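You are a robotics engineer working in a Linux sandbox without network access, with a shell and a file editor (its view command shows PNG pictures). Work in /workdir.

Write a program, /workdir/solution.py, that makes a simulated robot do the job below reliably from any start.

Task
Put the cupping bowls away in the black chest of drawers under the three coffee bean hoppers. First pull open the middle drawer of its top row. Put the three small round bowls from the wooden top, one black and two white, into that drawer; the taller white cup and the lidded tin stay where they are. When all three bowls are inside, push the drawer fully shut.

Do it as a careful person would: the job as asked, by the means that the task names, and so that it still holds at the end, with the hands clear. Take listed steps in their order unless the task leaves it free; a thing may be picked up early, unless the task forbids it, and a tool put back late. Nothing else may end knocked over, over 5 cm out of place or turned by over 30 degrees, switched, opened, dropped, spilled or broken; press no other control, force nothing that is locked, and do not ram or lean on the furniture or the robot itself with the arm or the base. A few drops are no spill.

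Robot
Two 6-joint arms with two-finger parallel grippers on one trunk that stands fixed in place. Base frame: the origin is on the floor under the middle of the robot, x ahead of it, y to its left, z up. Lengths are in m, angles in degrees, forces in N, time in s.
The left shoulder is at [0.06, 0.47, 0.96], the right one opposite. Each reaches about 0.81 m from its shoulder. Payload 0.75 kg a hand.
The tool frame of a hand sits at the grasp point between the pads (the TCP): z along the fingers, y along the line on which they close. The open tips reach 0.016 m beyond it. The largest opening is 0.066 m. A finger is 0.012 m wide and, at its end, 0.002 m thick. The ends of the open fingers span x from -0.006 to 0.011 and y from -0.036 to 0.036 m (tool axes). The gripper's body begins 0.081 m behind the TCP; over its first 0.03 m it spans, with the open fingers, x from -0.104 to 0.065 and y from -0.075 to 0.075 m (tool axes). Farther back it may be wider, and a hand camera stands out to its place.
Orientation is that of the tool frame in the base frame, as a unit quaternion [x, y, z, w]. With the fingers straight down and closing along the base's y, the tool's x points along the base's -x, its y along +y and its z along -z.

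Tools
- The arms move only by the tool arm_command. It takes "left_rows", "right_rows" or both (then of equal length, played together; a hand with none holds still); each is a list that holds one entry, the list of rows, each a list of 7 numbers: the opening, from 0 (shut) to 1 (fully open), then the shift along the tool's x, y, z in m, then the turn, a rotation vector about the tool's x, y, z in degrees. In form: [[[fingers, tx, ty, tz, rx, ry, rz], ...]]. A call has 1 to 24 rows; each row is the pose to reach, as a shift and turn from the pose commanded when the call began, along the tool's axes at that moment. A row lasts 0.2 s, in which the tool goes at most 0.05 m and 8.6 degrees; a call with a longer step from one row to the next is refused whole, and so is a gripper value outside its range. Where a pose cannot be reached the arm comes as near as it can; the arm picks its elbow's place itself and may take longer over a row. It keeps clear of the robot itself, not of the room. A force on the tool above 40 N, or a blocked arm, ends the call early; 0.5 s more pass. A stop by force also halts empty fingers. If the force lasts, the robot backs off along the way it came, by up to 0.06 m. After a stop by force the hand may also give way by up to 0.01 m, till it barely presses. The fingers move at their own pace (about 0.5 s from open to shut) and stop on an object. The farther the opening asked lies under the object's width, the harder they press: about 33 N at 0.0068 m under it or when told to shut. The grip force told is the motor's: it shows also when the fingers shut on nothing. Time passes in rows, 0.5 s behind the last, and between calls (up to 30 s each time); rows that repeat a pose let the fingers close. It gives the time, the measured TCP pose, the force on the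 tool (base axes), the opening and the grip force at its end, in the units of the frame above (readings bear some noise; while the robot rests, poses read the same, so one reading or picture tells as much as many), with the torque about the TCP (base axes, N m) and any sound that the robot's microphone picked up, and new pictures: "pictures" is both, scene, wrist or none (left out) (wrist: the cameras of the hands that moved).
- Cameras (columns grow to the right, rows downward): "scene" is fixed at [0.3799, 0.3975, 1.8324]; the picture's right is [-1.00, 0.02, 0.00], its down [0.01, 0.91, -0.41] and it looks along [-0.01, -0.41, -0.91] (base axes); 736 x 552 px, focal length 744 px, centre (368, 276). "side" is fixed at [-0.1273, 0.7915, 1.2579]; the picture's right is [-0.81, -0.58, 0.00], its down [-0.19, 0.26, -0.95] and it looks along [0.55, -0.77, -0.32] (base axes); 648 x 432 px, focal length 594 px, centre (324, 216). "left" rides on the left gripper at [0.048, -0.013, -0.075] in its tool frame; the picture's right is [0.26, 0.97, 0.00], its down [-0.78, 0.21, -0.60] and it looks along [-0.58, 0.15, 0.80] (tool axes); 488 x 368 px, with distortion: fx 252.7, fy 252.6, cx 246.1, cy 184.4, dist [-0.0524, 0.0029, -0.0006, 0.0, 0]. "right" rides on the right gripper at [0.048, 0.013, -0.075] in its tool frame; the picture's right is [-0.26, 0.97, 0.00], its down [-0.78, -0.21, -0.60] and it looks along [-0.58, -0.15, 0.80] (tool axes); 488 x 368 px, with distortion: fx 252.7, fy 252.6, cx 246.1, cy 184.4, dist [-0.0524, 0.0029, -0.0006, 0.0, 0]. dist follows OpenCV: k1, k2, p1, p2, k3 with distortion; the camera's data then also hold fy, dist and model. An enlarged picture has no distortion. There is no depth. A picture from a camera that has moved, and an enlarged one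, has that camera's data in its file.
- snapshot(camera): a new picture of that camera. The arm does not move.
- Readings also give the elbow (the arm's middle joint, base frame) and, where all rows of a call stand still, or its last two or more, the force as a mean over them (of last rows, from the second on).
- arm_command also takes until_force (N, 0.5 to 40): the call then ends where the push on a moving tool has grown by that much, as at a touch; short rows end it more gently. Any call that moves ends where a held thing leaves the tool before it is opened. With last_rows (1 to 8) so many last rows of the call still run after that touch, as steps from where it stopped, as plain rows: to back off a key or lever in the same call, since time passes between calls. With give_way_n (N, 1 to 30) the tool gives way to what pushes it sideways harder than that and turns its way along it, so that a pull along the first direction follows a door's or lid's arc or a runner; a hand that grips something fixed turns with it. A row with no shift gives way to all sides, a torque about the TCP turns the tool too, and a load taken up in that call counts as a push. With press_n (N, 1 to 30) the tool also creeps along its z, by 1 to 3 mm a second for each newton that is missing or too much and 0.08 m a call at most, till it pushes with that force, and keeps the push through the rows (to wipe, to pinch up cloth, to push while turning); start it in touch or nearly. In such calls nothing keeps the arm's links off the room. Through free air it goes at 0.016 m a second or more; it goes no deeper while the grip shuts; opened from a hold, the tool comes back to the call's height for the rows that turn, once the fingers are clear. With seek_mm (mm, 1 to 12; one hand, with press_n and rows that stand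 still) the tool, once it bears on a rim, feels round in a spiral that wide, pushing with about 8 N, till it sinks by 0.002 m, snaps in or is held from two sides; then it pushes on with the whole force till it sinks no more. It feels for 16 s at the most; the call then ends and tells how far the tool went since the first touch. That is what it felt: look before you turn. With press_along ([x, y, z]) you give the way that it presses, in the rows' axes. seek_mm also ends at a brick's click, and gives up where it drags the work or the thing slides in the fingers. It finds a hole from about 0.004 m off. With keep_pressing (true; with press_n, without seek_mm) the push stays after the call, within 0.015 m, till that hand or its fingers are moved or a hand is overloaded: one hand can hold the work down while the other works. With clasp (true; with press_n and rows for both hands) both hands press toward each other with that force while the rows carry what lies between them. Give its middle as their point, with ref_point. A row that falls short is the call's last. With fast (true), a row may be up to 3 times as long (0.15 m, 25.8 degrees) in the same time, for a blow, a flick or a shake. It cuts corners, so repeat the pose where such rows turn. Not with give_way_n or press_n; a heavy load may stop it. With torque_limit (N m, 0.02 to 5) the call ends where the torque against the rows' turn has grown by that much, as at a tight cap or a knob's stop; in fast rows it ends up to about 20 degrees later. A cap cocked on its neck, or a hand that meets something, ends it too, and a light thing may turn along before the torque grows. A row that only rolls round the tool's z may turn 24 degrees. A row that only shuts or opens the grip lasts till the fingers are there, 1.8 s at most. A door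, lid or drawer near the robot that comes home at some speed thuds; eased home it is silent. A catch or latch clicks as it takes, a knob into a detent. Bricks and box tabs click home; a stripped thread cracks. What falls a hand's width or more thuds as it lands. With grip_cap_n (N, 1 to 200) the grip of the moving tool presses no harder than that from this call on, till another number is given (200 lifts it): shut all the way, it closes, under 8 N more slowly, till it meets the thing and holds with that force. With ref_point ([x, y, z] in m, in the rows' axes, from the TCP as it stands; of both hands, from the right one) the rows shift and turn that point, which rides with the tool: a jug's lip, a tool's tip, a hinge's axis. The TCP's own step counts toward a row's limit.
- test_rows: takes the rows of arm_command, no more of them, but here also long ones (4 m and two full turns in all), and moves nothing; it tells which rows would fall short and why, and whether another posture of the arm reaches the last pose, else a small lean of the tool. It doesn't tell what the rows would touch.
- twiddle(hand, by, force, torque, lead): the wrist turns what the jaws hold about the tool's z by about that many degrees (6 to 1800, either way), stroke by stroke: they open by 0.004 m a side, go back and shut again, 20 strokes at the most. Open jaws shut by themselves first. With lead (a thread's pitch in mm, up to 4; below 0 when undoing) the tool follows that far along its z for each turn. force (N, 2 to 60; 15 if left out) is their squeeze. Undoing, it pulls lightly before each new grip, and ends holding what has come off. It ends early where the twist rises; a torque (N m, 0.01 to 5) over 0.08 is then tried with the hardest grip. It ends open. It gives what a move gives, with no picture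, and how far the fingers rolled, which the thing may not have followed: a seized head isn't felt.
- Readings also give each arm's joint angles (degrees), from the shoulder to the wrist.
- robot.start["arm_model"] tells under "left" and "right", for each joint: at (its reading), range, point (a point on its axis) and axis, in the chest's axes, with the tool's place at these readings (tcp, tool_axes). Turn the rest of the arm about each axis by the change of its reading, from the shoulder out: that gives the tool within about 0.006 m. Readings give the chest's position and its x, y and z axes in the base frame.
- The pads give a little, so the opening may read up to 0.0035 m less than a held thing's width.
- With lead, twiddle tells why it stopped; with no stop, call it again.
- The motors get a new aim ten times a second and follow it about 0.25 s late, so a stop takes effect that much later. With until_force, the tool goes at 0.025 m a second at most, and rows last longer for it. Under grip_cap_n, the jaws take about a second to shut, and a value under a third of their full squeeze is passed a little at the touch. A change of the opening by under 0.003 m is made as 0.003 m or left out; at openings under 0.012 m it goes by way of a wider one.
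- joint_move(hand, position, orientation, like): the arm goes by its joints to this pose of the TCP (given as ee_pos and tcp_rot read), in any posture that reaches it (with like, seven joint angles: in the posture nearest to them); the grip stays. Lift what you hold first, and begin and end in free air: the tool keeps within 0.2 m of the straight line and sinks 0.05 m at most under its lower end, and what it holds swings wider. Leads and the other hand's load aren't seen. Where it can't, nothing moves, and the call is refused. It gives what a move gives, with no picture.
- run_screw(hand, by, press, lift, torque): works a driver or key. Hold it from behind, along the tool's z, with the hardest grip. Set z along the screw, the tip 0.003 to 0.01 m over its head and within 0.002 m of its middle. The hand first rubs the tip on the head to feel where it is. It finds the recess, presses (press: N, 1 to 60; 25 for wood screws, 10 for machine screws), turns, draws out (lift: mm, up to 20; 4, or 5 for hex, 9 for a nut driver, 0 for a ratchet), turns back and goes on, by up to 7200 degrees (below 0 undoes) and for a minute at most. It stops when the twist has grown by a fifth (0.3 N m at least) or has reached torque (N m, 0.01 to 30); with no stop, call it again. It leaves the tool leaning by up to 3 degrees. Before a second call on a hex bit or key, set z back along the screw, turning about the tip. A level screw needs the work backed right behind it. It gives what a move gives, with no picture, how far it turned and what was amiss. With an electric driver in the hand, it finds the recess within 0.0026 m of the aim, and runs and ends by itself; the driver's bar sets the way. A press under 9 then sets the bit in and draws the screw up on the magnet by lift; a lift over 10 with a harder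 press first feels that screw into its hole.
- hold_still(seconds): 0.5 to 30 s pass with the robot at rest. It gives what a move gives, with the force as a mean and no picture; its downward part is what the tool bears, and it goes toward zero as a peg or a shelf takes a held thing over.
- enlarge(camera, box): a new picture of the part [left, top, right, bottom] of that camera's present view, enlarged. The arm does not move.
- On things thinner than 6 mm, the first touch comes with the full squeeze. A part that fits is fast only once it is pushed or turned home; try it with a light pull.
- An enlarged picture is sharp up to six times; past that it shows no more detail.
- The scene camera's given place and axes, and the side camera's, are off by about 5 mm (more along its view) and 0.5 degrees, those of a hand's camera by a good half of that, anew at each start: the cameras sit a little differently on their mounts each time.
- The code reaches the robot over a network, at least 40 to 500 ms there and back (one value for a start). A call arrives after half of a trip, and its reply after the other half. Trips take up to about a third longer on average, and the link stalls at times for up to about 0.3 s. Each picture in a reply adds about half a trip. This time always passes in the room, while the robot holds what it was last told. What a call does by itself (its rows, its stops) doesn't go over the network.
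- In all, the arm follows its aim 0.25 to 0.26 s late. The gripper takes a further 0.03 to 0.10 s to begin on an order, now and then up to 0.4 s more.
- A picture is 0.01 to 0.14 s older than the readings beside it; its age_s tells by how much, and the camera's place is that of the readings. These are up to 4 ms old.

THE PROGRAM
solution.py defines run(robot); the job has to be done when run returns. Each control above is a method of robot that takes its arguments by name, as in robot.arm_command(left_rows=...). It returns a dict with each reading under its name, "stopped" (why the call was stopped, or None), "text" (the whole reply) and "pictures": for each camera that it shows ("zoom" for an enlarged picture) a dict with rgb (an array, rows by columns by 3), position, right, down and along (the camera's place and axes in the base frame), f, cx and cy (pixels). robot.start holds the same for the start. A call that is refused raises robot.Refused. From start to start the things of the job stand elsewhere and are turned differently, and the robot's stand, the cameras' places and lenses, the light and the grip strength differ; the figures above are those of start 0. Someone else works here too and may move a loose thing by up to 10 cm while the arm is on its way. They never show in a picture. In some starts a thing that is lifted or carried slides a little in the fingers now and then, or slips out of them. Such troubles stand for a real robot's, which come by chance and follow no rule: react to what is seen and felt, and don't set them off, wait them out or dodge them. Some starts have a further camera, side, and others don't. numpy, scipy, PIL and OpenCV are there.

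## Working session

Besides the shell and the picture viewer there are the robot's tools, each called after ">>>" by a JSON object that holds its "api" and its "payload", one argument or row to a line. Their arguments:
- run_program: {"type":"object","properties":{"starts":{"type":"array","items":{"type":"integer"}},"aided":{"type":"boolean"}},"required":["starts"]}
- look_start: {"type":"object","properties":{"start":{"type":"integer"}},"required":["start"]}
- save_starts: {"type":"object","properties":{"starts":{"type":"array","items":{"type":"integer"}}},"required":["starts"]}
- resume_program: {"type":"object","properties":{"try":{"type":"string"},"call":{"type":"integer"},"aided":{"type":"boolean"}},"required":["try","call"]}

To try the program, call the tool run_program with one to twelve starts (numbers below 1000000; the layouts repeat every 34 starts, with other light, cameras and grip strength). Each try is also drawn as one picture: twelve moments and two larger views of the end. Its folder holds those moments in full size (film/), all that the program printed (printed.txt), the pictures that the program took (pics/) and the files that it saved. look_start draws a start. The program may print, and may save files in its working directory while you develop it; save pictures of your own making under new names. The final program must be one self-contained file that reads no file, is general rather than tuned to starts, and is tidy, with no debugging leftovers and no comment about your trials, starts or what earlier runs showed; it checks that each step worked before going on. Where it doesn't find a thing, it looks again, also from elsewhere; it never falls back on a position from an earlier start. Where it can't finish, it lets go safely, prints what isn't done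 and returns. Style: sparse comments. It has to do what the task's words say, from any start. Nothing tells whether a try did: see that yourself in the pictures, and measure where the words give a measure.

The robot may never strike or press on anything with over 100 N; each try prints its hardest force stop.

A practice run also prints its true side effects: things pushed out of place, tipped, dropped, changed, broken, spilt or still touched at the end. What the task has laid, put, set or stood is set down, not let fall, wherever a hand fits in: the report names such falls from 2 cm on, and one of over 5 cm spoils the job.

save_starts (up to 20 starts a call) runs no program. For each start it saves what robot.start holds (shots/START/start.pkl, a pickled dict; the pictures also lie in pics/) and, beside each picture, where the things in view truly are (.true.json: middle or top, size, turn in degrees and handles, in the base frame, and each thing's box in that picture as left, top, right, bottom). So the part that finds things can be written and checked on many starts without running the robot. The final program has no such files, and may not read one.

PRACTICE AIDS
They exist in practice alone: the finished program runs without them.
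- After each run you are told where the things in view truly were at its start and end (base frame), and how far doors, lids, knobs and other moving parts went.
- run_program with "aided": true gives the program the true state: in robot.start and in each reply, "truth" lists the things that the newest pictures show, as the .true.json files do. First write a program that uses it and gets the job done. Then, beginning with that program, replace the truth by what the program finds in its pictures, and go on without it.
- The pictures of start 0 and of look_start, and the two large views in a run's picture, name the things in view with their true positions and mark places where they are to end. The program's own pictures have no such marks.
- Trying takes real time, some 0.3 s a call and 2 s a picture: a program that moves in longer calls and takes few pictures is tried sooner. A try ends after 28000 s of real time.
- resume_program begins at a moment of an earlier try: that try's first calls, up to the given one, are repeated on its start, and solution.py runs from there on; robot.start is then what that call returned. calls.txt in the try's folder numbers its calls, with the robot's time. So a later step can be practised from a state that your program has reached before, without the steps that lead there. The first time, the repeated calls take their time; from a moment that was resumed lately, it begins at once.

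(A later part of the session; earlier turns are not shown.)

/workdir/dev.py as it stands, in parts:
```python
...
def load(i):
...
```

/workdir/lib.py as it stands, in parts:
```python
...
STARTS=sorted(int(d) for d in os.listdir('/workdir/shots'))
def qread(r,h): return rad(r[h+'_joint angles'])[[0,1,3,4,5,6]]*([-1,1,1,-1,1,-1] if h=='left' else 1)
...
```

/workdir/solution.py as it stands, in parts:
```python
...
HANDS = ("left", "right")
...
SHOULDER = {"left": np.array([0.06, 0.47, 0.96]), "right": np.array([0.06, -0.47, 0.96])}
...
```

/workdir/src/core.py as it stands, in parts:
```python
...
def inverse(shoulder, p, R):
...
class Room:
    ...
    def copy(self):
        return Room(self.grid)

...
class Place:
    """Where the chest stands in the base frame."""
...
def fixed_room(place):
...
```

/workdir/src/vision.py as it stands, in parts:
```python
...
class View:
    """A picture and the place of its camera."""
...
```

```bash
cd /workdir && cat src/plan.py && cat lib.py && cat t5.py && cat src/a0.py
```

```text
# ---------------------------------------------------------------- planning

LEAN, PINCH_R, PINCH_DEPTH = rad(11), 0.043, 0.003
WIDE, AJAR = 0.6, 0.3
TILTS = rad(np.arange(-48, 49, 8))
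Plan = namedtuple("Plan", "worth gap path detail")


class Grip:
    """A bowl pinched at its rim: on which side of the jaws it hangs, and how the hand is tilted along the rim."""

    def __init__(self, side, tilt):
        self.side, self.tilt = side, tilt
        self.R = np.swapaxes(attitude(0, side * LEAN, tilt), -1, -2)
        self.p = self.R @ [0, side * PINCH_R, PINCH_DEPTH]

    @property
    def points(self):
        return placed(BOWL, self.p, self.R)


class Arm:
    """Joint readings of one arm against the true poses of its hand in the furniture frame."""

    def __init__(self, hand, belief):
        self.hand, self.belief, self.shoulder, self.body = hand, belief, SHOULDER[hand], body(hand)

    def pose(self, q):
        place = self.belief.place
        p, R = forward(self.shoulder, q + self.belief.offsets(self.hand))[:2]
        return place.local(p), place.R.T @ R

    def joints(self, p, R):
        place = self.belief.place
        return inverse(self.shoulder, place.base(p), place.R @ R) - self.belief.offsets(self.hand)

    def skeleton(self, q):
        joints = forward(self.shoulder, q + self.belief.offsets(self.hand))[2:]
        return [self.belief.place.local(x) for x in (self.shoulder + 0 * joints[0], *joints)]

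    def shape(self, opening):
        return np.vstack([self.body, fingers(opening)])

    def clearance(self, room, q, points, pose=None):
        p, R = pose or self.pose(q)
        shoulder, elbow, wrist = self.skeleton(q)
        t = np.linspace(0, 1, 9)[:, None]
        links = elbow[..., None, :] + np.concatenate([t * (wrist - elbow)[..., None, :],
                                                      t[2::2] * 0.55 * (shoulder - elbow)[..., None, :]], -2)
        ends = placed(np.array([(-0.11, 0, -0.115), (-0.07, 0, -0.14), (0, 0.07, -0.09), (0, -0.07, -0.09)]), p, R)
        return np.minimum.reduce([room.distance(placed(points, p, R)).min(-1), room.distance(links).min(-1) - 0.025,
                                  segment_distance(ends, elbow, wrist).min(-1) - 0.035,
                                  segment_distance(ends, shoulder, elbow).min(-1) - 0.06])

    def judge(self, room, p, R, points):
        """Clearance at each pose, with the joints' room to move counted as a distance too."""
        q = self.joints(p, R)
        gap = np.minimum(self.clearance(room, q, points, (p, R)), 0.012 + 0.15 * joint_room(q))
        return np.where(joint_room(q) < 0, np.minimum(gap, 0.3 * joint_room(q)), gap), q


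def soft_min(gaps, softness=0.004):
    least = gaps.min(-1)
    return least - softness * np.log(np.exp((least[..., None] - gaps) / softness).sum(-1))


def jumps(q):
    return np.maximum(np.abs(np.diff(q, axis=-2)).max((-1, -2)) - 0.7, 0) * 0.1


def between(keys, counts):
    parts = [keys[..., :1, :]]
    for k, count in enumerate(counts):
        t = np.arange(1, count + 1)[:, None] / count
        parts.append(keys[..., k:k + 1, :] * (1 - t) + keys[..., k + 1:k + 2, :] * t)
    return np.concatenate(parts, -2)


class Search:
    """Differential evolution over build(parameters) -> worth, gap, joint path.

    The parameters from index calm on begin near the middle of their range."""
    SIZE = 70

    def __init__(self, build, bounds, rng, calm=None, seed=None):
        self.build, self.rng = build, rng
        self.low, self.high = np.array(bounds, float).T
        herd = rng.uniform(-1, 1, (6 * self.SIZE, len(bounds)))
        if calm:
            herd[:, calm:] *= rng.uniform(0, 0.6, (len(herd), 1))
        herd = (self.low + self.high) / 2 + herd * (self.high - self.low) / 2
        if seed is not None:
            near = rng.normal(0, 0.05, (self.SIZE, len(bounds))) * np.linspace(0, 1, self.SIZE)[:, None] ** 0.5
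            herd[:self.SIZE] = np.clip(seed + near * (self.high - self.low), self.low, self.high)
        values = np.concatenate([build(part)[0] for part in np.split(herd, 6)])
        best = np.argsort(-values)[:self.SIZE]
        self.herd, self.values = herd[best], values[best]

    def run(self, rounds):
        herd, values, rng, size = self.herd, self.values, self.rng, self.SIZE
        for _ in range(rounds):
            leaders = herd[np.argsort(-values)[rng.integers(size // 5, size=size)]]
            a, b = herd[rng.integers(size, size=(2, size))]
            trial = herd + rng.uniform(0.3, 0.9, (size, 1)) * (leaders - herd + a - b)
            trial = np.clip(np.where(rng.random(herd.shape) < 0.85, trial, herd), self.low, self.high)
            tried = self.build(trial)[0]
            better = tried > values
            herd[better], values[better] = trial[better], tried[better]
        best = herd[np.argmax(values)].copy()
        worth, gap, path = self.build(best[None])
        return Plan(float(worth[0]), float(gap[0]), path[0], best)


def best_of(plans):
    return max(plans, key=lambda plan: plan.worth)


def race(searches, rounds=(20, 25, 45)):
    """Runs the searches side by side, dropping the worse half at each stage."""
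    for count in rounds:
        ranked = sorted(((search.run(count), search) for search in searches), key=lambda pair: -pair[0].worth)
        searches = [search for _, search in ranked[:(len(ranked) + 1) // 2]]
    return ranked[0][0]


def both_ways(limit):
    return -limit, limit


def pick_poses(at, side, yaw, lean, tilt):
    """The hand above the rim, and on it."""
    yaw, lean, tilt = np.broadcast_arrays(yaw, lean, tilt)
    R = attitude(yaw, side * (LEAN + lean), tilt)
    p = np.r_[at, TOP_Z + BOWL_H - PINCH_DEPTH] - side * PINCH_R * rot(2, yaw)[..., 1]
    back = unit(UP - R[..., 2])
    return p[..., None, :] + np.array([0.065, 0.033, 0.0])[:, None] * back[..., None, :], R[..., None, :, :]


def pick_choices(arm, room, at, side, tilts=TILTS):
    """The best way to the rim for each tilt; the room must not hold this bowl."""
    tilt, yaw, lean = np.meshgrid(tilts, rad(np.arange(0, 360, 9)), rad([-14, -7, 0, 7, 14]), indexing="ij")
    tilt, yaw, lean = (x.reshape(len(tilts), -1) for x in (tilt, yaw, lean))
    p, R = pick_poses(at, side, yaw, lean, tilt)
    R = np.broadcast_to(R, p.shape + (3,))
    q = arm.joints(p, R)
    gap = 0.3 * joint_room(q).min(-1)
    usable = gap > 0
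    gap[usable] = arm.judge(room, p[usable], R[usable], arm.shape(WIDE))[0].min(-1)
    worth = np.minimum(gap, 0.024) + 0.05 * gap - 0.08 * lean ** 2 - 0.004 * tilt ** 2 - jumps(q)
    return [Plan(worth[k, n], gap[k, n], q[k, n], (side, yaw[k, n], lean[k, n], tilt[k, n]))
            for k, n in enumerate(worth.argmax(1))]


CORNERS = np.array([(-0.092, 0.057), (-0.092, -0.057)])


def spare_room(at, stowed, to_come):
    """The gap that a bowl at this place leaves to the places where later bowls go in easily."""
    if to_come == 0:
        return np.full(len(at), 0.05)
    if to_come == 2:
        return norm(at[:, None] - CORNERS).min(-1) - 2 * BOWL_R
    easy = level_grid(-0.094, -0.05, -0.058, 0.06, 0, 0.0145).reshape(-1, 3)[:, :2]
    gaps = norm(at[:, None] - easy) - 0.008
    for other in stowed:
        gaps = np.minimum(gaps, norm(easy - other) + 0.006)
    return gaps.max(-1) - 2 * BOWL_R


def resting(at, level, grip, R):
    """Where the TCP is when the held bowl, in that attitude, touches down with its foot at the given place."""
    foot = (R @ (grip.p - BOWL_H * grip.R[..., 2])[..., None])[..., 0]
    lowest = (grip.points * R[..., None, 2, :]).sum(-1).min(-1)
    return np.c_[at - foot[:, :2], level - lowest]


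def stow_search(arm, room, stowed, to_come, rng, side, yaws, picks=None, grip=None, seed=None, half=0):
    """A way out of the drawer from the floor up, for a held bowl or together with the grip to take."""
    shape, ajar = arm.shape(0.08), fingers(AJAR, FINGER[FINGER[:, 2] > -0.03])

    def build(x):
        side, at, yaw, tilt, tip, aside, first_turn, rise, leave = np.split(x, [1, 3, 4, 5, 7, 9, 12, 18], axis=1)
        held = grip or Grip(side[0, 0], tilt[:, 0])
        angles = np.c_[yaw, side * LEAN + tip[:, :1], held.tilt + tip[:, 1]]
        first = np.c_[resting(at, FLOOR_Z, held, attitude(*angles.T)), angles]
        second = first + np.c_[(rot(2, yaw[:, 0])[:, :2, :2] @ aside[..., None])[..., 0], 0 * yaw + 0.024, first_turn]
        third = second + rise
        last = third + np.insert(leave, 2, TOP_Z + BOWL_H + 0.015 - third[:, 2], axis=1)
        keys = np.stack([first, second, third, last], 1)
        way = between(keys, (2, 5, 5))
        p, R = way[..., :3], attitude(*np.moveaxis(way[..., 3:], -1, 0))
        hand, q = arm.judge(room, p, R, shape)
        gaps = np.c_[hand, room.distance(placed(held.points[..., None, :, :], p, R)).min(-1) + 0.005,
                     room.distance(placed(ajar, p[:, :3], R[:, :3])).min(-1) + 0.007,
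                     room.distance(np.c_[at, 0 * yaw + FLOOR_Z + BOWL_H - 0.01]) - BOWL_R + 0.005,
                     spare_room(at, stowed, to_come) + 0.004]
        if picks:
            gaps = np.c_[gaps, np.interp(held.tilt, TILTS, [pick.worth for pick in picks]) - 0.002]
        strain = 0.03 * (tip ** 2).sum(1) + 0.004 * (np.diff(keys[..., 3:], axis=1) ** 2).sum((1, 2))
        return soft_min(gaps) - strain - jumps(q), gaps.min(1), q

    bounds = [(side, side), (-0.105, 0.05), (-0.068 * (half <= 0), 0.068 * (half >= 0)), yaws, TILTS[[0, -1]]]
    bounds += map(both_ways, [0.36, 0.25, 0.025, 0.006, 0.2, 0.15, 0.2, 0.07, 0.05])
    bounds += [(0.03, 0.09), *map(both_ways, [0.8, 0.3, 0.4, 0.05, 0.06, 0.6, 0.35, 0.35])]
    return Search(build, bounds, rng, calm=5, seed=seed)


QUARTERS = [(yaw - 0.9, yaw + 0.9) for yaw in rad([45, 135, 225, 315])]


def stow_plan(arm, room, stowed, to_come, rng, picks=None, grip=None, half=0):
    sides = [grip.side] if grip else [1, -1]
    return race([stow_search(arm, room, stowed, to_come, rng, side, yaws, picks and picks[side], grip, half=half)
                 for side in sides for yaws in QUARTERS])
import os,sys,pickle,time
os.environ.setdefault('OMP_NUM_THREADS','1');os.environ.setdefault('OPENBLAS_NUM_THREADS','1')
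for _f in ['core','vision','plan','task']:
    if os.path.exists(f'/workdir/src/{_f}.py'): exec(compile(open(f'/workdir/src/{_f}.py').read(),f'/workdir/src/{_f}.py','exec'))
from dev import load,tile
np.set_printoptions(linewidth=200,suppress=True)
STARTS=sorted(int(d) for d in os.listdir('/workdir/shots'))
def qread(r,h): return rad(r[h+'_joint angles'])[[0,1,3,4,5,6]]*([-1,1,1,-1,1,-1] if h=='left' else 1)
def draw(view,edges=None,boxes=None,rounds=(),txt='',sc=1.,z=.96):
    im=(255*np.clip((view.image-14)/255.,0,1)**.7).astype(np.uint8);im[view.clear==0]//=2
    im=cv2.resize(im,None,fx=sc,fy=sc,interpolation=cv2.INTER_CUBIC)
    def dots(P,c):
        uv=view.project(P)
        for x,y in (uv[view.shows(uv)]+.5)*sc: cv2.circle(im,(int(x),int(y)),1,c,-1)
    if edges is not None:
        P=edges.rows[::4,:3];dots(P[~hidden(view.p,P,boxes)],(0,255,0))
    for r in rounds:
        dots(ring(BOWL_R,z,24)+[*r.at,0],(255,0,0));x,y=view.project(np.r_[r.at,z])*sc
        cv2.putText(im,f'{r.score:.2f}/{r.shown:.1f}/{r.spot:.1f}',(int(np.clip(x-50,0,2000)),int(np.clip(y,10,2000))),0,.45,(0,0,255),2)
    cv2.putText(im,txt,(4,im.shape[0]-6),0,.55,(255,255,0),2);return im
from lib import *
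def setup(i):
    s,h,yaw,b,th=load(i);rng=np.random.default_rng(0);T=Place(h[0],h[1],yaw);B=Belief(T,rng)
    tb=list(T.local(np.array(b))[:,:2]);hand=min(HANDS,key=lambda k:norm(SHOULDER[k]-h))
    room=fixed_room(T)
    for x in drawer_boxes(TRAVEL): room.add_box(x)
    return s,T,B,tb,Arm(hand,B),room,rng
def pr(n,p,t):
    x=p.detail;print('  ',n,int(x[0]),'w %.1f gap %.1f'%(p.worth*1e3,p.gap*1e3),(x[1:3]*1e3).round(),np.degrees(x[3:7]).round(),(x[7:9]*1e3).round(),np.degrees(x[9:12]).round(),(x[12:15]*1e3).round(),np.degrees(x[15:18]).round(),np.degrees(x[20:]).round(),'%.1fs'%(time.time()-t),flush=True)
if __name__=='__main__':
  for i in map(int,sys.argv[1:]):
    s,T,B,tb,arm,room,rng=setup(i)
    print(i,arm.hand,T.local(arm.shoulder).round(2))
    t=time.time();p=stow_plan(arm,room,[],2,rng);pr(2,p,t);a=p.detail[1:3];room.add_bowl(a,FLOOR_Z)
    for half in (1,-1):
        t=time.time();p=stow_plan(arm,room,[a],1,rng,half=half);pr(1,p,t);b=p.detail[1:3];r2=room.copy();r2.add_bowl(b,FLOOR_Z)
        t=time.time();p=stow_plan(arm,r2,[a,b],0,rng);pr(0,p,t)
import pickle
class A0:
    def __init__(s,robot,hand,place):
        s.robot=robot;s.hand=hand;s.place=place;s.read(robot.start);s.cp=s.p.copy();s.cR=s.R.copy();s.g=1.0
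        s.sh=SHOULDER[hand];s.rng=np.random.default_rng(1);s.body=body(hand)
    def read(s,r):
        h=s.hand;s.r=r
        s.p=np.array(r[h+'_ee_pos']);s.R=Rotation.from_quat(r[h+'_tcp_rot']).as_matrix();j=rad(r[h+'_joint angles'])[[0,1,3,4,5,6]]
        s.q=j*([-1,1,1,-1,1,-1] if h=='left' else 1);s.f=np.array(r[h+'_force']);s.w=r[h+'_width']
    def clear(s,room,q,w=JAW):
        p,R,e,wr=forward(s.sh,q)
        P=placed(np.vstack([s.body,fingers(w)]),p,R)
        d=room.distance(s.place.local(P)).min(-1)
        t=np.linspace(0,1,12)[:,None]
        links=np.concatenate([e[:,None]+t*(wr-e)[:,None],e[:,None]+.5*t*(s.sh-e)[:,None]],1)
        d=np.minimum(d,room.distance(s.place.local(links)).min(-1)-.03)
        B=placed(np.vstack([BLOCK[::2],RAIL[::5]]),p,R)
        d=np.minimum(d,segment_distance(B,e,wr).min(-1)-.01)
        d=np.minimum(d,segment_distance(P[:,::6],s.sh+0*e,e).min(-1)-.04)
        return d
    def play(s,ps,Rs,**kw):
        path=list(zip(ps,Rs))
        while path:
            ch,path=path[:24],path[24:]
            rows=[[s.g,*map(float,s.cR.T@(a-s.cp)),*map(float,np.degrees(turn_of(s.cR.T@b)))] for a,b in ch]
            k=dict(kw)
            if path: k.pop('pictures',None)
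            r=s.robot.arm_command(**{s.hand+'_rows':[rows]},**k)
            s.read(r);s.cp,s.cR=ch[-1]
            print('go',s.hand,'t',r['t'],'err',((s.p-s.cp)*1e3).round(1),np.degrees(turn_of(s.R@s.cR.T)).round(1),'F',s.f,'w',s.w,'j',np.degrees(s.q).round(),r['stopped'])
            if r['stopped']:
                print(r['text']);s.cp=s.p.copy();s.cR=s.R.copy();break
        return r
    def go(s,p=None,R=None,g=None,step=.03,hold=0,**kw):
        p=s.cp if p is None else np.array(p,float);R=s.cR if R is None else R
        if g is not None:s.g=g
        rv=turn_of(s.cR.T@R)
        n=int(max(1,np.ceil(norm(p-s.cp)/step),np.ceil(np.degrees(norm(rv))/7)))
        t=np.r_[np.arange(1,n+1)/n,np.ones(hold)][:,None]
        return s.play(s.cp+(p-s.cp)*t,s.cR@turn(rv*t),**kw)
    def travel(s,room,q,**kw):
        q0=inverse(s.sh,s.cp,s.cR)
        m=min(.02,s.clear(room,np.array([q0,q]),s.g*JAW).min()-.002)
        lo=np.maximum(np.minimum(q0,q)-.8,Q_LOW);hi=np.minimum(np.maximum(q0,q)+.8,Q_HIGH)
        path=find_path(q0,q,lambda x:s.clear(room,x,s.g*JAW)>m,lambda:s.rng.uniform(lo,hi),rad([1.2,1.2,1.5,2,2,3]),s.rng)
        if path is None: print('no path',m);return None
        p,R=forward(s.sh,path)[:2]
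        keep=[0]
            if i==len(p)-1 or norm(p[i+1]-p[keep[-1]])>.045 or norm(turn_of(R[keep[-1]].T@R[i+1]))>rad(8): keep.append(i)
        return s.play(p[keep[1:]],R[keep[1:]],**kw)
```

```bash
cd /workdir && cat dev.py t1.py t2.py t4.py show.py; cat src/collect.py; ls runs
```

```text
import pickle,json,glob,os,numpy as np,cv2
def load(i):
    s=pickle.load(open(f'shots/{i}/start.pkl','rb'))
    th={}
    for f in glob.glob(f'shots/{i}/pics/*.true.json'):
        for t in json.load(open(f))['things']:
            th[(t['name'],tuple(t['centre']))]=t
    d=[t for t in th.values() if 'spare lid' in t['name']][0]
    b=[t for t in th.values() if 'bowl' in t['name']]
    a=-np.array(d['axis']); yaw=np.arctan2(a[1],a[0])
    return s,np.array(d['handles'][0]),yaw,[np.array(x['centre']) for x in b],list(th.values())
def Rz(a): return np.array([[np.cos(a),-np.sin(a),0],[np.sin(a),np.cos(a),0],[0,0,1]])
def proj(p,P):
    P=np.asarray(P,float)-p['position']
    z=P@np.asarray(p['along']); x=P@np.asarray(p['right'])/z; y=P@np.asarray(p['down'])/z
    if 'dist' in p:
        k1,k2,p1,p2,k3=p['dist']; r=x*x+y*y; g=1+k1*r+k2*r*r+k3*r**3
        x,y=x*g+2*p1*x*y+p2*(r+2*x*x),y*g+p1*(r+2*y*y)+2*p2*x*y
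    uv=np.stack([p['f']*x+p['cx'],p.get('fy',p['f'])*y+p['cy']],-1)
    uv[z<0.01]=-1e4
    return uv
def rect(p,h,yaw,z,u=(-0.3,0.5),v=(-0.6,0.6),res=0.002):
    U,V=np.meshgrid(np.arange(u[1],u[0],-res),np.arange(v[1],v[0],-res),indexing='ij')
    P=np.stack([U,V,U*0],-1)@Rz(yaw).T+[h[0],h[1],z]
    uv=proj(p,P).astype(np.float32)-0.5
    return cv2.remap(p['rgb'],uv[...,0],uv[...,1],cv2.INTER_LINEAR)
def pic(path):
    p=json.load(open(path[:-4]+'.json')); p={k:(np.array(v) if isinstance(v,list) else v) for k,v in p.items()}
    p['rgb']=cv2.imread(path)[:,:,::-1].copy(); return p
def plane(p,o,ax,ay,xr,yr,res,grid=0.05,gam=.6):
    X,Y=np.meshgrid(np.arange(xr[0],xr[1],res),np.arange(yr[1],yr[0],-res))
    P=np.asarray(o)+X[...,None]*np.asarray(ax)+Y[...,None]*np.asarray(ay)
    uv=proj(p,P).astype(np.float32)-0.5
    im=cv2.remap(p['rgb'],uv[...,0],uv[...,1],cv2.INTER_CUBIC)
    im=(255*(im/255.)**gam).astype(np.uint8);ov=im.copy()
    for x in np.arange(np.ceil(xr[0]/grid)*grid,xr[1],grid):
        c=int(round((x-xr[0])/res));cv2.line(ov,(c,0),(c,im.shape[0]),(0,255,0),1);cv2.putText(im,f'{x:.2f}',(c+2,12),0,.4,(255,0,0),1);cv2.putText(ov,f'{x:.2f}',(c+2,12),0,.4,(255,0,0),1)
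    for y in np.arange(np.ceil(yr[0]/grid)*grid,yr[1],grid):
        c=int(round((yr[1]-y)/res));cv2.line(ov,(0,c),(im.shape[1],c),(0,255,0),1);cv2.putText(im,f'{y:.2f}',(2,c-2),0,.4,(255,0,0),1);cv2.putText(ov,f'{y:.2f}',(2,c-2),0,.4,(255,0,0),1)
    return cv2.addWeighted(im,.6,ov,.4,0)
def tile(ims,cols,out):
    H=max(i.shape[0] for i in ims);W=max(i.shape[1] for i in ims)
    ims=[np.pad(i,((0,H-i.shape[0]),(0,W-i.shape[1]),(0,0))) for i in ims]
    while len(ims)%cols: ims.append(ims[0]*0)
    cv2.imwrite(out,np.vstack([np.hstack(ims[i:i+cols]) for i in range(0,len(ims),cols)])[:,:,::-1])
from lib import *
ids=STARTS[int(sys.argv[1])::2]
for i in ids:
    s,h,yaw,b,th=load(i);t=time.time();rng=np.random.default_rng(0)
    G=chest_guesses(View(s['pictures']['scene']));out=[];t1=time.time()-t
    for g in G:
        B=Belief(g,rng);v=View(s['pictures']['scene']);m,_=B.observe(v,'scene',None,[0]);out.append((m.score,m.share,B))
    k=int(np.argmax([o[0] for o in out]));pl=out[k][2].place
    print(i,k,((pl.origin-h)[:2]*1e3).round(),np.degrees(pl.yaw-yaw).round(1),[(round(o[0]),float(round(o[1],2))) for o in out],round(t1,1),round(time.time()-t,1),flush=True)
from lib import *
ims=[];E=[];E0=[]
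for i in (STARTS if len(sys.argv)<2 else map(int,sys.argv[1:])):
    s,h,yaw,b,th=load(i);rng=np.random.default_rng(0);T=Place(h[0],h[1],yaw)
    B=Belief(T,rng);v=View(s['pictures']['scene']);v0=View(s['pictures']['scene']);m,_=B.observe(v,'scene',None,[0])
    R=Rims(v,np.array([0,.41,-.46,0]),.96,[.0425,.046],solids(0));f=R.found(.03)
    tb=T.local(np.array(b))[:,:2]
    for r in f:
        k=np.argmin(norm(tb-r.at))
        if norm(tb[k]-r.at)<.015: E.append(r.at-tb[k])
    E0.append(np.r_[T.R.T@(B.place.origin-T.origin)*1e3,B.state[33:36]*1e3,np.degrees(B.state[36:])])
    if len(sys.argv)>1: ims.append(draw(v,chest_edges(0),solids(0),f,str(i)))
print(np.mean(E,0)*1e3,np.std(E,0)*1e3,len(E));print(np.mean(E0,0).round(1),np.std(E0,0).round(1))
if ims: tile(ims,3,'view/a.png')
from lib import *
for i in map(int,sys.argv[1:]):
    s,h,yaw,b,th=load(i);rng=np.random.default_rng(0);T=Place(h[0],h[1],yaw);tb=T.local(np.array(b))[:,:2]
    B=Belief(chest_guesses(View(s['pictures']['scene']))[0],rng);B.observe(View(s['pictures']['scene']),'scene',None,[0])
    log=pickle.load(open(f'runs/008_start{i}/log.pkl','rb'));ims=[];last=0
    for k,L in enumerate(log):
        for t in L['truth']:
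            if t['name']=='top spare lid drawer': last=t['now']
        v=View(L['pic']);F=FINGER+[0,L['w']/2,0]
        for sg in (1,-1): v.cover((F*[1,sg,1])@L['R'].T+L['p'])
        t0=time.time();m,pulled=B.observe(v,L['hand'],L['q'],[last],.003,[post_box(c,.04,.9,.955) for c in tb]);t0=time.time()-t0
        f=Rims(v,np.array([0,.41,-.46,0]),.96,[.0425,.046],solids(last)).found(.06)
        e=[(((r.at-tb[np.argmin(norm(tb-r.at))])*1e3).round().tolist(),round(r.score,2)) for r in f]
        print(k,'chg',(m.change[:3]*1e3).round(),np.degrees(m.change[3:6]).round(1),'sc',round(m.score),round(m.share,2),'pull',round((pulled-last)*1e3),e,'%.1fs'%t0)
        ims.append(draw(v,chest_edges(pulled),solids(pulled),f,str(k)))
    print('place',((B.place.origin-h)[:2]*1e3).round(),np.degrees(B.place.yaw-yaw).round(1),np.degrees(B.offsets(L['hand'])).round(1))
    tile(ims[:16],4,f'view/t{i}.png')
import sys,cv2,numpy as np,os
from mont import mont
out,cols,w,gam=sys.argv[1],int(sys.argv[2]),int(sys.argv[3]),float(sys.argv[4])
ims=[]
for f in sys.argv[5:]:
    im=cv2.imread(f)
    im=(255*(im/255.)**gam).astype(np.uint8)
    ims.append((os.path.basename(f)[:-4],im))
cv2.imwrite(out,mont(ims,cols,w,w*3//4))
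import pickle
class A0:
    def __init__(s,robot,hand,place):
        s.robot=robot;s.hand=hand;s.place=place;s.read(robot.start);s.cp=s.p.copy();s.cR=s.R.copy();s.g=1.0
        s.sh=SHOULDER[hand];s.rng=np.random.default_rng(1);s.body=body(hand)
    def read(s,r):
        h=s.hand;s.r=r
        s.p=np.array(r[h+'_ee_pos']);s.R=Rotation.from_quat(r[h+'_tcp_rot']).as_matrix();j=rad(r[h+'_joint angles'])[[0,1,3,4,5,6]]
        s.q=j*([-1,1,1,-1,1,-1] if h=='left' else 1);s.f=np.array(r[h+'_force']);s.w=r[h+'_width']
    def clear(s,room,q,w=JAW):
        p,R,e,wr=forward(s.sh,q)
        P=placed(np.vstack([s.body,fingers(w)]),p,R)
        d=room.distance(s.place.local(P)).min(-1)
        t=np.linspace(0,1,12)[:,None]
        links=np.concatenate([e[:,None]+t*(wr-e)[:,None],e[:,None]+.5*t*(s.sh-e)[:,None]],1)
        d=np.minimum(d,room.distance(s.place.local(links)).min(-1)-.03)
        B=placed(np.vstack([BLOCK[::2],RAIL[::5]]),p,R)
        d=np.minimum(d,segment_distance(B,e,wr).min(-1)-.01)
        d=np.minimum(d,segment_distance(P[:,::6],s.sh+0*e,e).min(-1)-.04)
        return d
    def play(s,ps,Rs,**kw):
        path=list(zip(ps,Rs))
        while path:
            ch,path=path[:24],path[24:]
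            rows=[[s.g,*map(float,s.cR.T@(a-s.cp)),*map(float,np.degrees(turn_of(s.cR.T@b)))] for a,b in ch]
            k=dict(kw)
            if path: k.pop('pictures',None)
            r=s.robot.arm_command(**{s.hand+'_rows':[rows]},**k)
            s.read(r);s.cp,s.cR=ch[-1]
            print('go',s.hand,'t',r['t'],'err',((s.p-s.cp)*1e3).round(1),np.degrees(turn_of(s.R@s.cR.T)).round(1),'F',s.f,'w',s.w,'j',np.degrees(s.q).round(),r['stopped'])
            if r['stopped']:
                print(r['text']);s.cp=s.p.copy();s.cR=s.R.copy();break
        return r
    def go(s,p=None,R=None,g=None,step=.03,hold=0,**kw):
        p=s.cp if p is None else np.array(p,float);R=s.cR if R is None else R
        if g is not None:s.g=g
        rv=turn_of(s.cR.T@R)
        n=int(max(1,np.ceil(norm(p-s.cp)/step),np.ceil(np.degrees(norm(rv))/7)))
        t=np.r_[np.arange(1,n+1)/n,np.ones(hold)][:,None]
        return s.play(s.cp+(p-s.cp)*t,s.cR@turn(rv*t),**kw)
    def travel(s,room,q,**kw):
        q0=inverse(s.sh,s.cp,s.cR)
        m=min(.02,s.clear(room,np.array([q0,q]),s.g*JAW).min()-.002)
        lo=np.maximum(np.minimum(q0,q)-.8,Q_LOW);hi=np.minimum(np.maximum(q0,q)+.8,Q_HIGH)
        path=find_path(q0,q,lambda x:s.clear(room,x,s.g*JAW)>m,lambda:s.rng.uniform(lo,hi),rad([1.2,1.2,1.5,2,2,3]),s.rng)
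        if path is None: print('no path',m);return None
        p,R=forward(s.sh,path)[:2]
        keep=[0]
            if i==len(p)-1 or norm(p[i+1]-p[keep[-1]])>.045 or norm(turn_of(R[keep[-1]].T@R[i+1]))>rad(8): keep.append(i)
        return s.play(p[keep[1:]],R[keep[1:]],**kw)
def run(robot):
    d=[t for t in robot.start['truth'] if 'spare lid' in t['name']][0]
    h=np.array(d['handles'][0]);a=-np.array(d['axis']);place=Place(h[0],h[1],np.arctan2(a[1],a[0]));C=place.R
    hand=min(HANDS,key=lambda k:norm(SHOULDER[k]-h))
    A=A0(robot,hand,place);room=fixed_room(place)
    room.add_box((0.02,.4,-.46,-.05,.9,.96));room.add_box((.24,.42,-.46,-.15,.9,1.04))
    shut=room.copy();opn=room.copy()
    for b in drawer_boxes(0):shut.add_box(b)
    for b in drawer_boxes(TRAVEL):opn.add_box(b)
    opn.add_box((-.223,-.185,-.075,.075,.784,.794))
    if hand=='left' and abs(place.yaw)<.3:
        B=A0(robot,'right',place);B.travel(shut,rad([10,-30,105,0,105,0]))
    def tool(a,b,s):
        a,b=rad(a),rad(b)
        y=-s*np.array([np.cos(a),0,np.sin(a)]);z=np.cos(b)*np.array([np.sin(a),0,-np.cos(a)])+np.sin(b)*np.array([0,1,0])
        return C@np.stack([np.cross(y,z),y,z],1)
    s=1 if hand=='right' else -1
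    log=[]
    def rec(r,pulled):
        if r: log.append(dict(pic=r['pictures'][hand],q=A.q,p=A.p,R=A.R,w=A.w,pulled=pulled,hand=hand,h=h,yaw=place.yaw,f=A.f,cp=A.cp,cR=A.cR,truth=[t for t in r['truth'] if 'top spare' in t['name'] or 'bowl' in t['name']]))
    R=tool(60,15*s,s);A.g=.7
    rec(A.travel(shut,inverse(A.sh,h-R[:,2]*.14,R),pictures='wrist'),0)
    rec(A.go(h-R[:,2]*.05,R,pictures='wrist'),0)
    A.go(h,R,step=.01)
    A.go(g=0,hold=3)
    A.go(h+C@[-.228,0,0],tool(42,15*s+10*s*(hand=='left'),s),step=.015)
    A.go(A.p,A.R,g=.35,hold=3)
    A.go(A.cp-A.cR[:,2]*.04+C@[-.01,0,0],step=.01)
    A.go(A.cp+[0,0,.1],g=1)
    rng=np.random.default_rng(int(abs(h[1])*1000));n=0
    while n<26:
        over=n%3==2
        p=place.base(rng.uniform([0,-.35,1.0],[.15,0,1.08]) if over else rng.uniform([-.14,-.06,.86],[-.04,.06,1.0]))
        R=attitude(rng.uniform(-np.pi,np.pi),rad(rng.uniform(-15,15)),rad(rng.uniform(-30,30)))
        q=inverse(A.sh,p,R)
        if joint_room(q)<0 or A.clear(opn,q[None])[0]<.025 or abs(q[5]-A.q[5])>2.2: continue
        rec(A.travel(opn,q,pictures='wrist'),TRAVEL);n+=1
    pickle.dump(log,open('log.pkl','wb'))
003_start2
004_start20
005_start17
005_start21
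006_start15
007_start21
008_start0
008_start1
008_start2
008_start20
009_start0
```

View /workdir/start0/pics/000_scene.png

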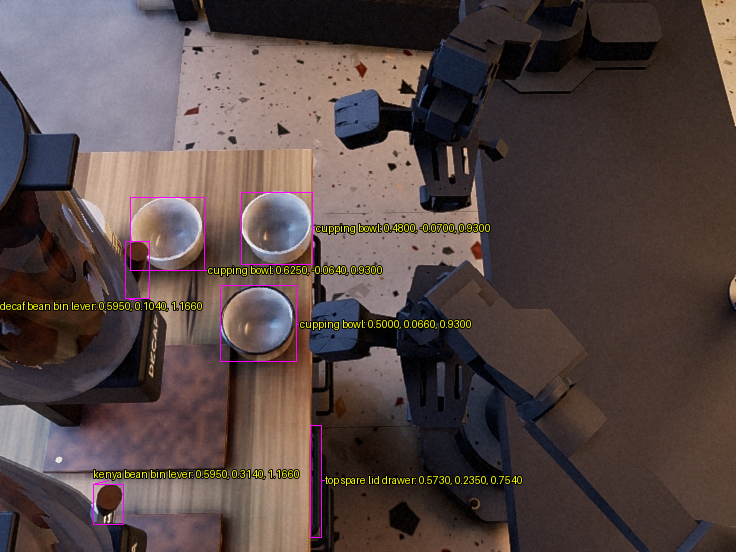

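View /workdir/start0/pics/000_side.png

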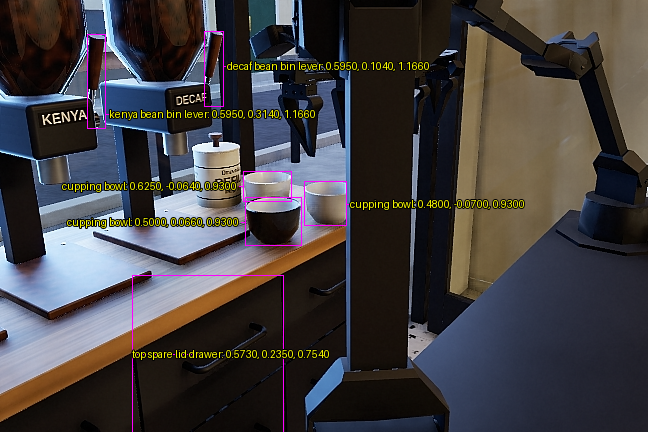

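```bash
cd /workdir && cp -r src src_bak1 && cat > t6.py <<'EOF'
from lib import *
Q=[];M={h:[] for h in HANDS}
for i in STARTS:
    s,h,yaw,b,th=load(i)
    for k in HANDS:
        p=np.array(s[k+'_ee_pos']);R=Rotation.from_quat(s[k+'_tcp_rot']).as_matrix()
        q=inverse(SHOULDER[k],p,R);Q.append(np.r_[np.degrees(q-qread(s,k)),np.degrees(q),p])
        v=View(s['pictures'][k]);M[k].append(np.r_[(v.p-p)@R,(R.T@v.R).ravel()])
Q=np.array(Q);print(abs(Q[:,:6]).max(0).round(2));
for k in (0,1): print(Q[k::2,6:].min(0).round(2),Q[k::2,6:].max(0).round(2))
for k in HANDS: print(np.mean(M[k],0).round(4),np.std(M[k],0).max())
s,h,yaw,b,th=load(0);t=time.time();r=fixed_room(Place(h[0],h[1],yaw));print(time.time()-t);t=time.time();r.copy();print(time.time()-t)
print(s['text'][:1500]);print(s.keys())
EOF
python3 t6.py; tail -30 runs/009_start0/printed.txt | cut -c1-600
```

```text
[0.12 0.25 0.3  0.16 0.17 0.19]
[-60.27 -21.68  54.15  -0.18  99.02 -60.19   0.24   0.09   1.11] [ 60.72  17.27 101.59   0.14 111.84  60.71   0.4    0.78   1.17]
[ -6.57 -22.82  14.58  -0.22  99.45  -6.35   0.23  -0.5    1.11] [ 62.3   41.68 102.47   0.18 124.41  62.21   0.38  -0.03   1.21]
[ 0.0482 -0.0128 -0.0744  0.2561 -0.7757 -0.5768  0.9667  0.2054  0.1529 -0.0001 -0.5967  0.8024] 0.0011247377484803406
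[ 0.0483  0.0127 -0.075  -0.2559 -0.7756 -0.577   0.9667 -0.2054 -0.1527 -0.0001 -0.5968  0.8024] 0.0011603496286702998
0.34986162185668945
0.042875051498413086
t: 0.0
left_ee_pos: [0.3019, 0.1863, 1.112]
left_tcp_rot: [0.001, 1.0, 0.004, -0.003]
left_force: [0.2, 0.4, -0.4]
left_ft_torque: [0.0, 0.01, 0.0]
left_width: 0.066
left_grasp_force: 0.1
left_joint angles: [49.6, 4.0, 0.0, 75.1, 0.0, 101.5, 49.4]
left_elbow: [0.1122, 0.409, 1.2552]
right_ee_pos: [0.2863, -0.0474, 1.1107]
right_tcp_rot: [0.0, 1.0, -0.006, -0.004]
right_force: [1.1, 0.7, 1.3]
right_ft_torque: [-0.02, 0.03, -0.04]
right_width: 0.066
right_grasp_force: 0.0
right_joint angles: [61.8, 32.5, 0.0, 31.9, 0.1, 116.4, 61.8]
right_elbow: [0.16, -0.2839, 1.181]
chest position: [0.0, 0.0, 0.96]
chest axes: [[1.0, 0.0, 0.0], [0.0, 1.0, 0.0], [0.0, 0.0, 1.0]]
dict_keys(['stopped', 'text', 't', 'left_ee_pos', 'left_tcp_rot', 'left_force', 'left_ft_torque', 'left_width', 'left_grasp_force', 'left_joint angles', 'left_elbow', 'right_ee_pos', 'right_tcp_rot', 'right_force', 'right_ft_torque', 'right_width', 'right_grasp_force', 'right_joint angles', 'right_elbow', 'chest position', 'chest axes', 'pictures', 'arm_model'])
right_grasp_force: 0.0
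right_joint angles: [8.4, -30.0, 0.0, 105.7, 1.0, 104.5, -1.3]
right_elbow: [-0.037, -0.4839, 1.2498]
left joints allow a turn about the tool's z of: [10.0, 0.0]
chest position: [0.0, 0.0, 0.96]
chest axes: [[1.0, 0.0, 0.0], [0.0, 1.0, 0.0], [0.0, 0.0, 1.0]]
every row is in reach
go left t 16.9 err [98.2  0.5 -1. ] [ 2.2 -7.6  4.4] F [ 6.9 -4.8 -6.8] w 0.0077 j [ -59.   25.  153.  146.   51. -106.] None
t: 16.9
left_ee_pos: [0.3032, 0.2355, 0.788]
left_tcp_rot: [0.675, 0.587, 0.177, 0.411]
left_force: [6.9, -4.8, -6.8]
left_mean force: [6.78, -5.99, -6.15]
left_ft_torque: [-0.31, -0.04, 0.3]
left_width: 0.0077
left_grasp_force: 33.0
left_joint angles: [59.0, 24.7, 0.0, 152.8, -145.6, 51.1, 105.9]
left_elbow: [0.1531, 0.3161, 1.2081]
right_ee_pos: [0.2492, -0.4387, 1.1236]
right_tcp_rot: [-0.086, 0.996, 0.009, -0.003]
right_force: [5.0, 2.4, 2.5]
right_mean force: [4.94, 1.44, 3.15]
right_ft_torque: [-0.07, 0.18, 0.0]
right_width: 0.066
right_grasp_force: 0.1
right_joint angles: [8.4, -30.0, 0.0, 105.7, 1.0, 104.5, -1.3]
right_elbow: [-0.037, -0.4839, 1.2498]
left joints allow a turn about the tool's z of: [10.0, 0.0]
chest position: [0.0, 0.0, 0.96]
chest axes: [[1.0, 0.0, 0.0], [0.0, 1.0, 0.0], [0.0, 0.0, 1.0]]
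```

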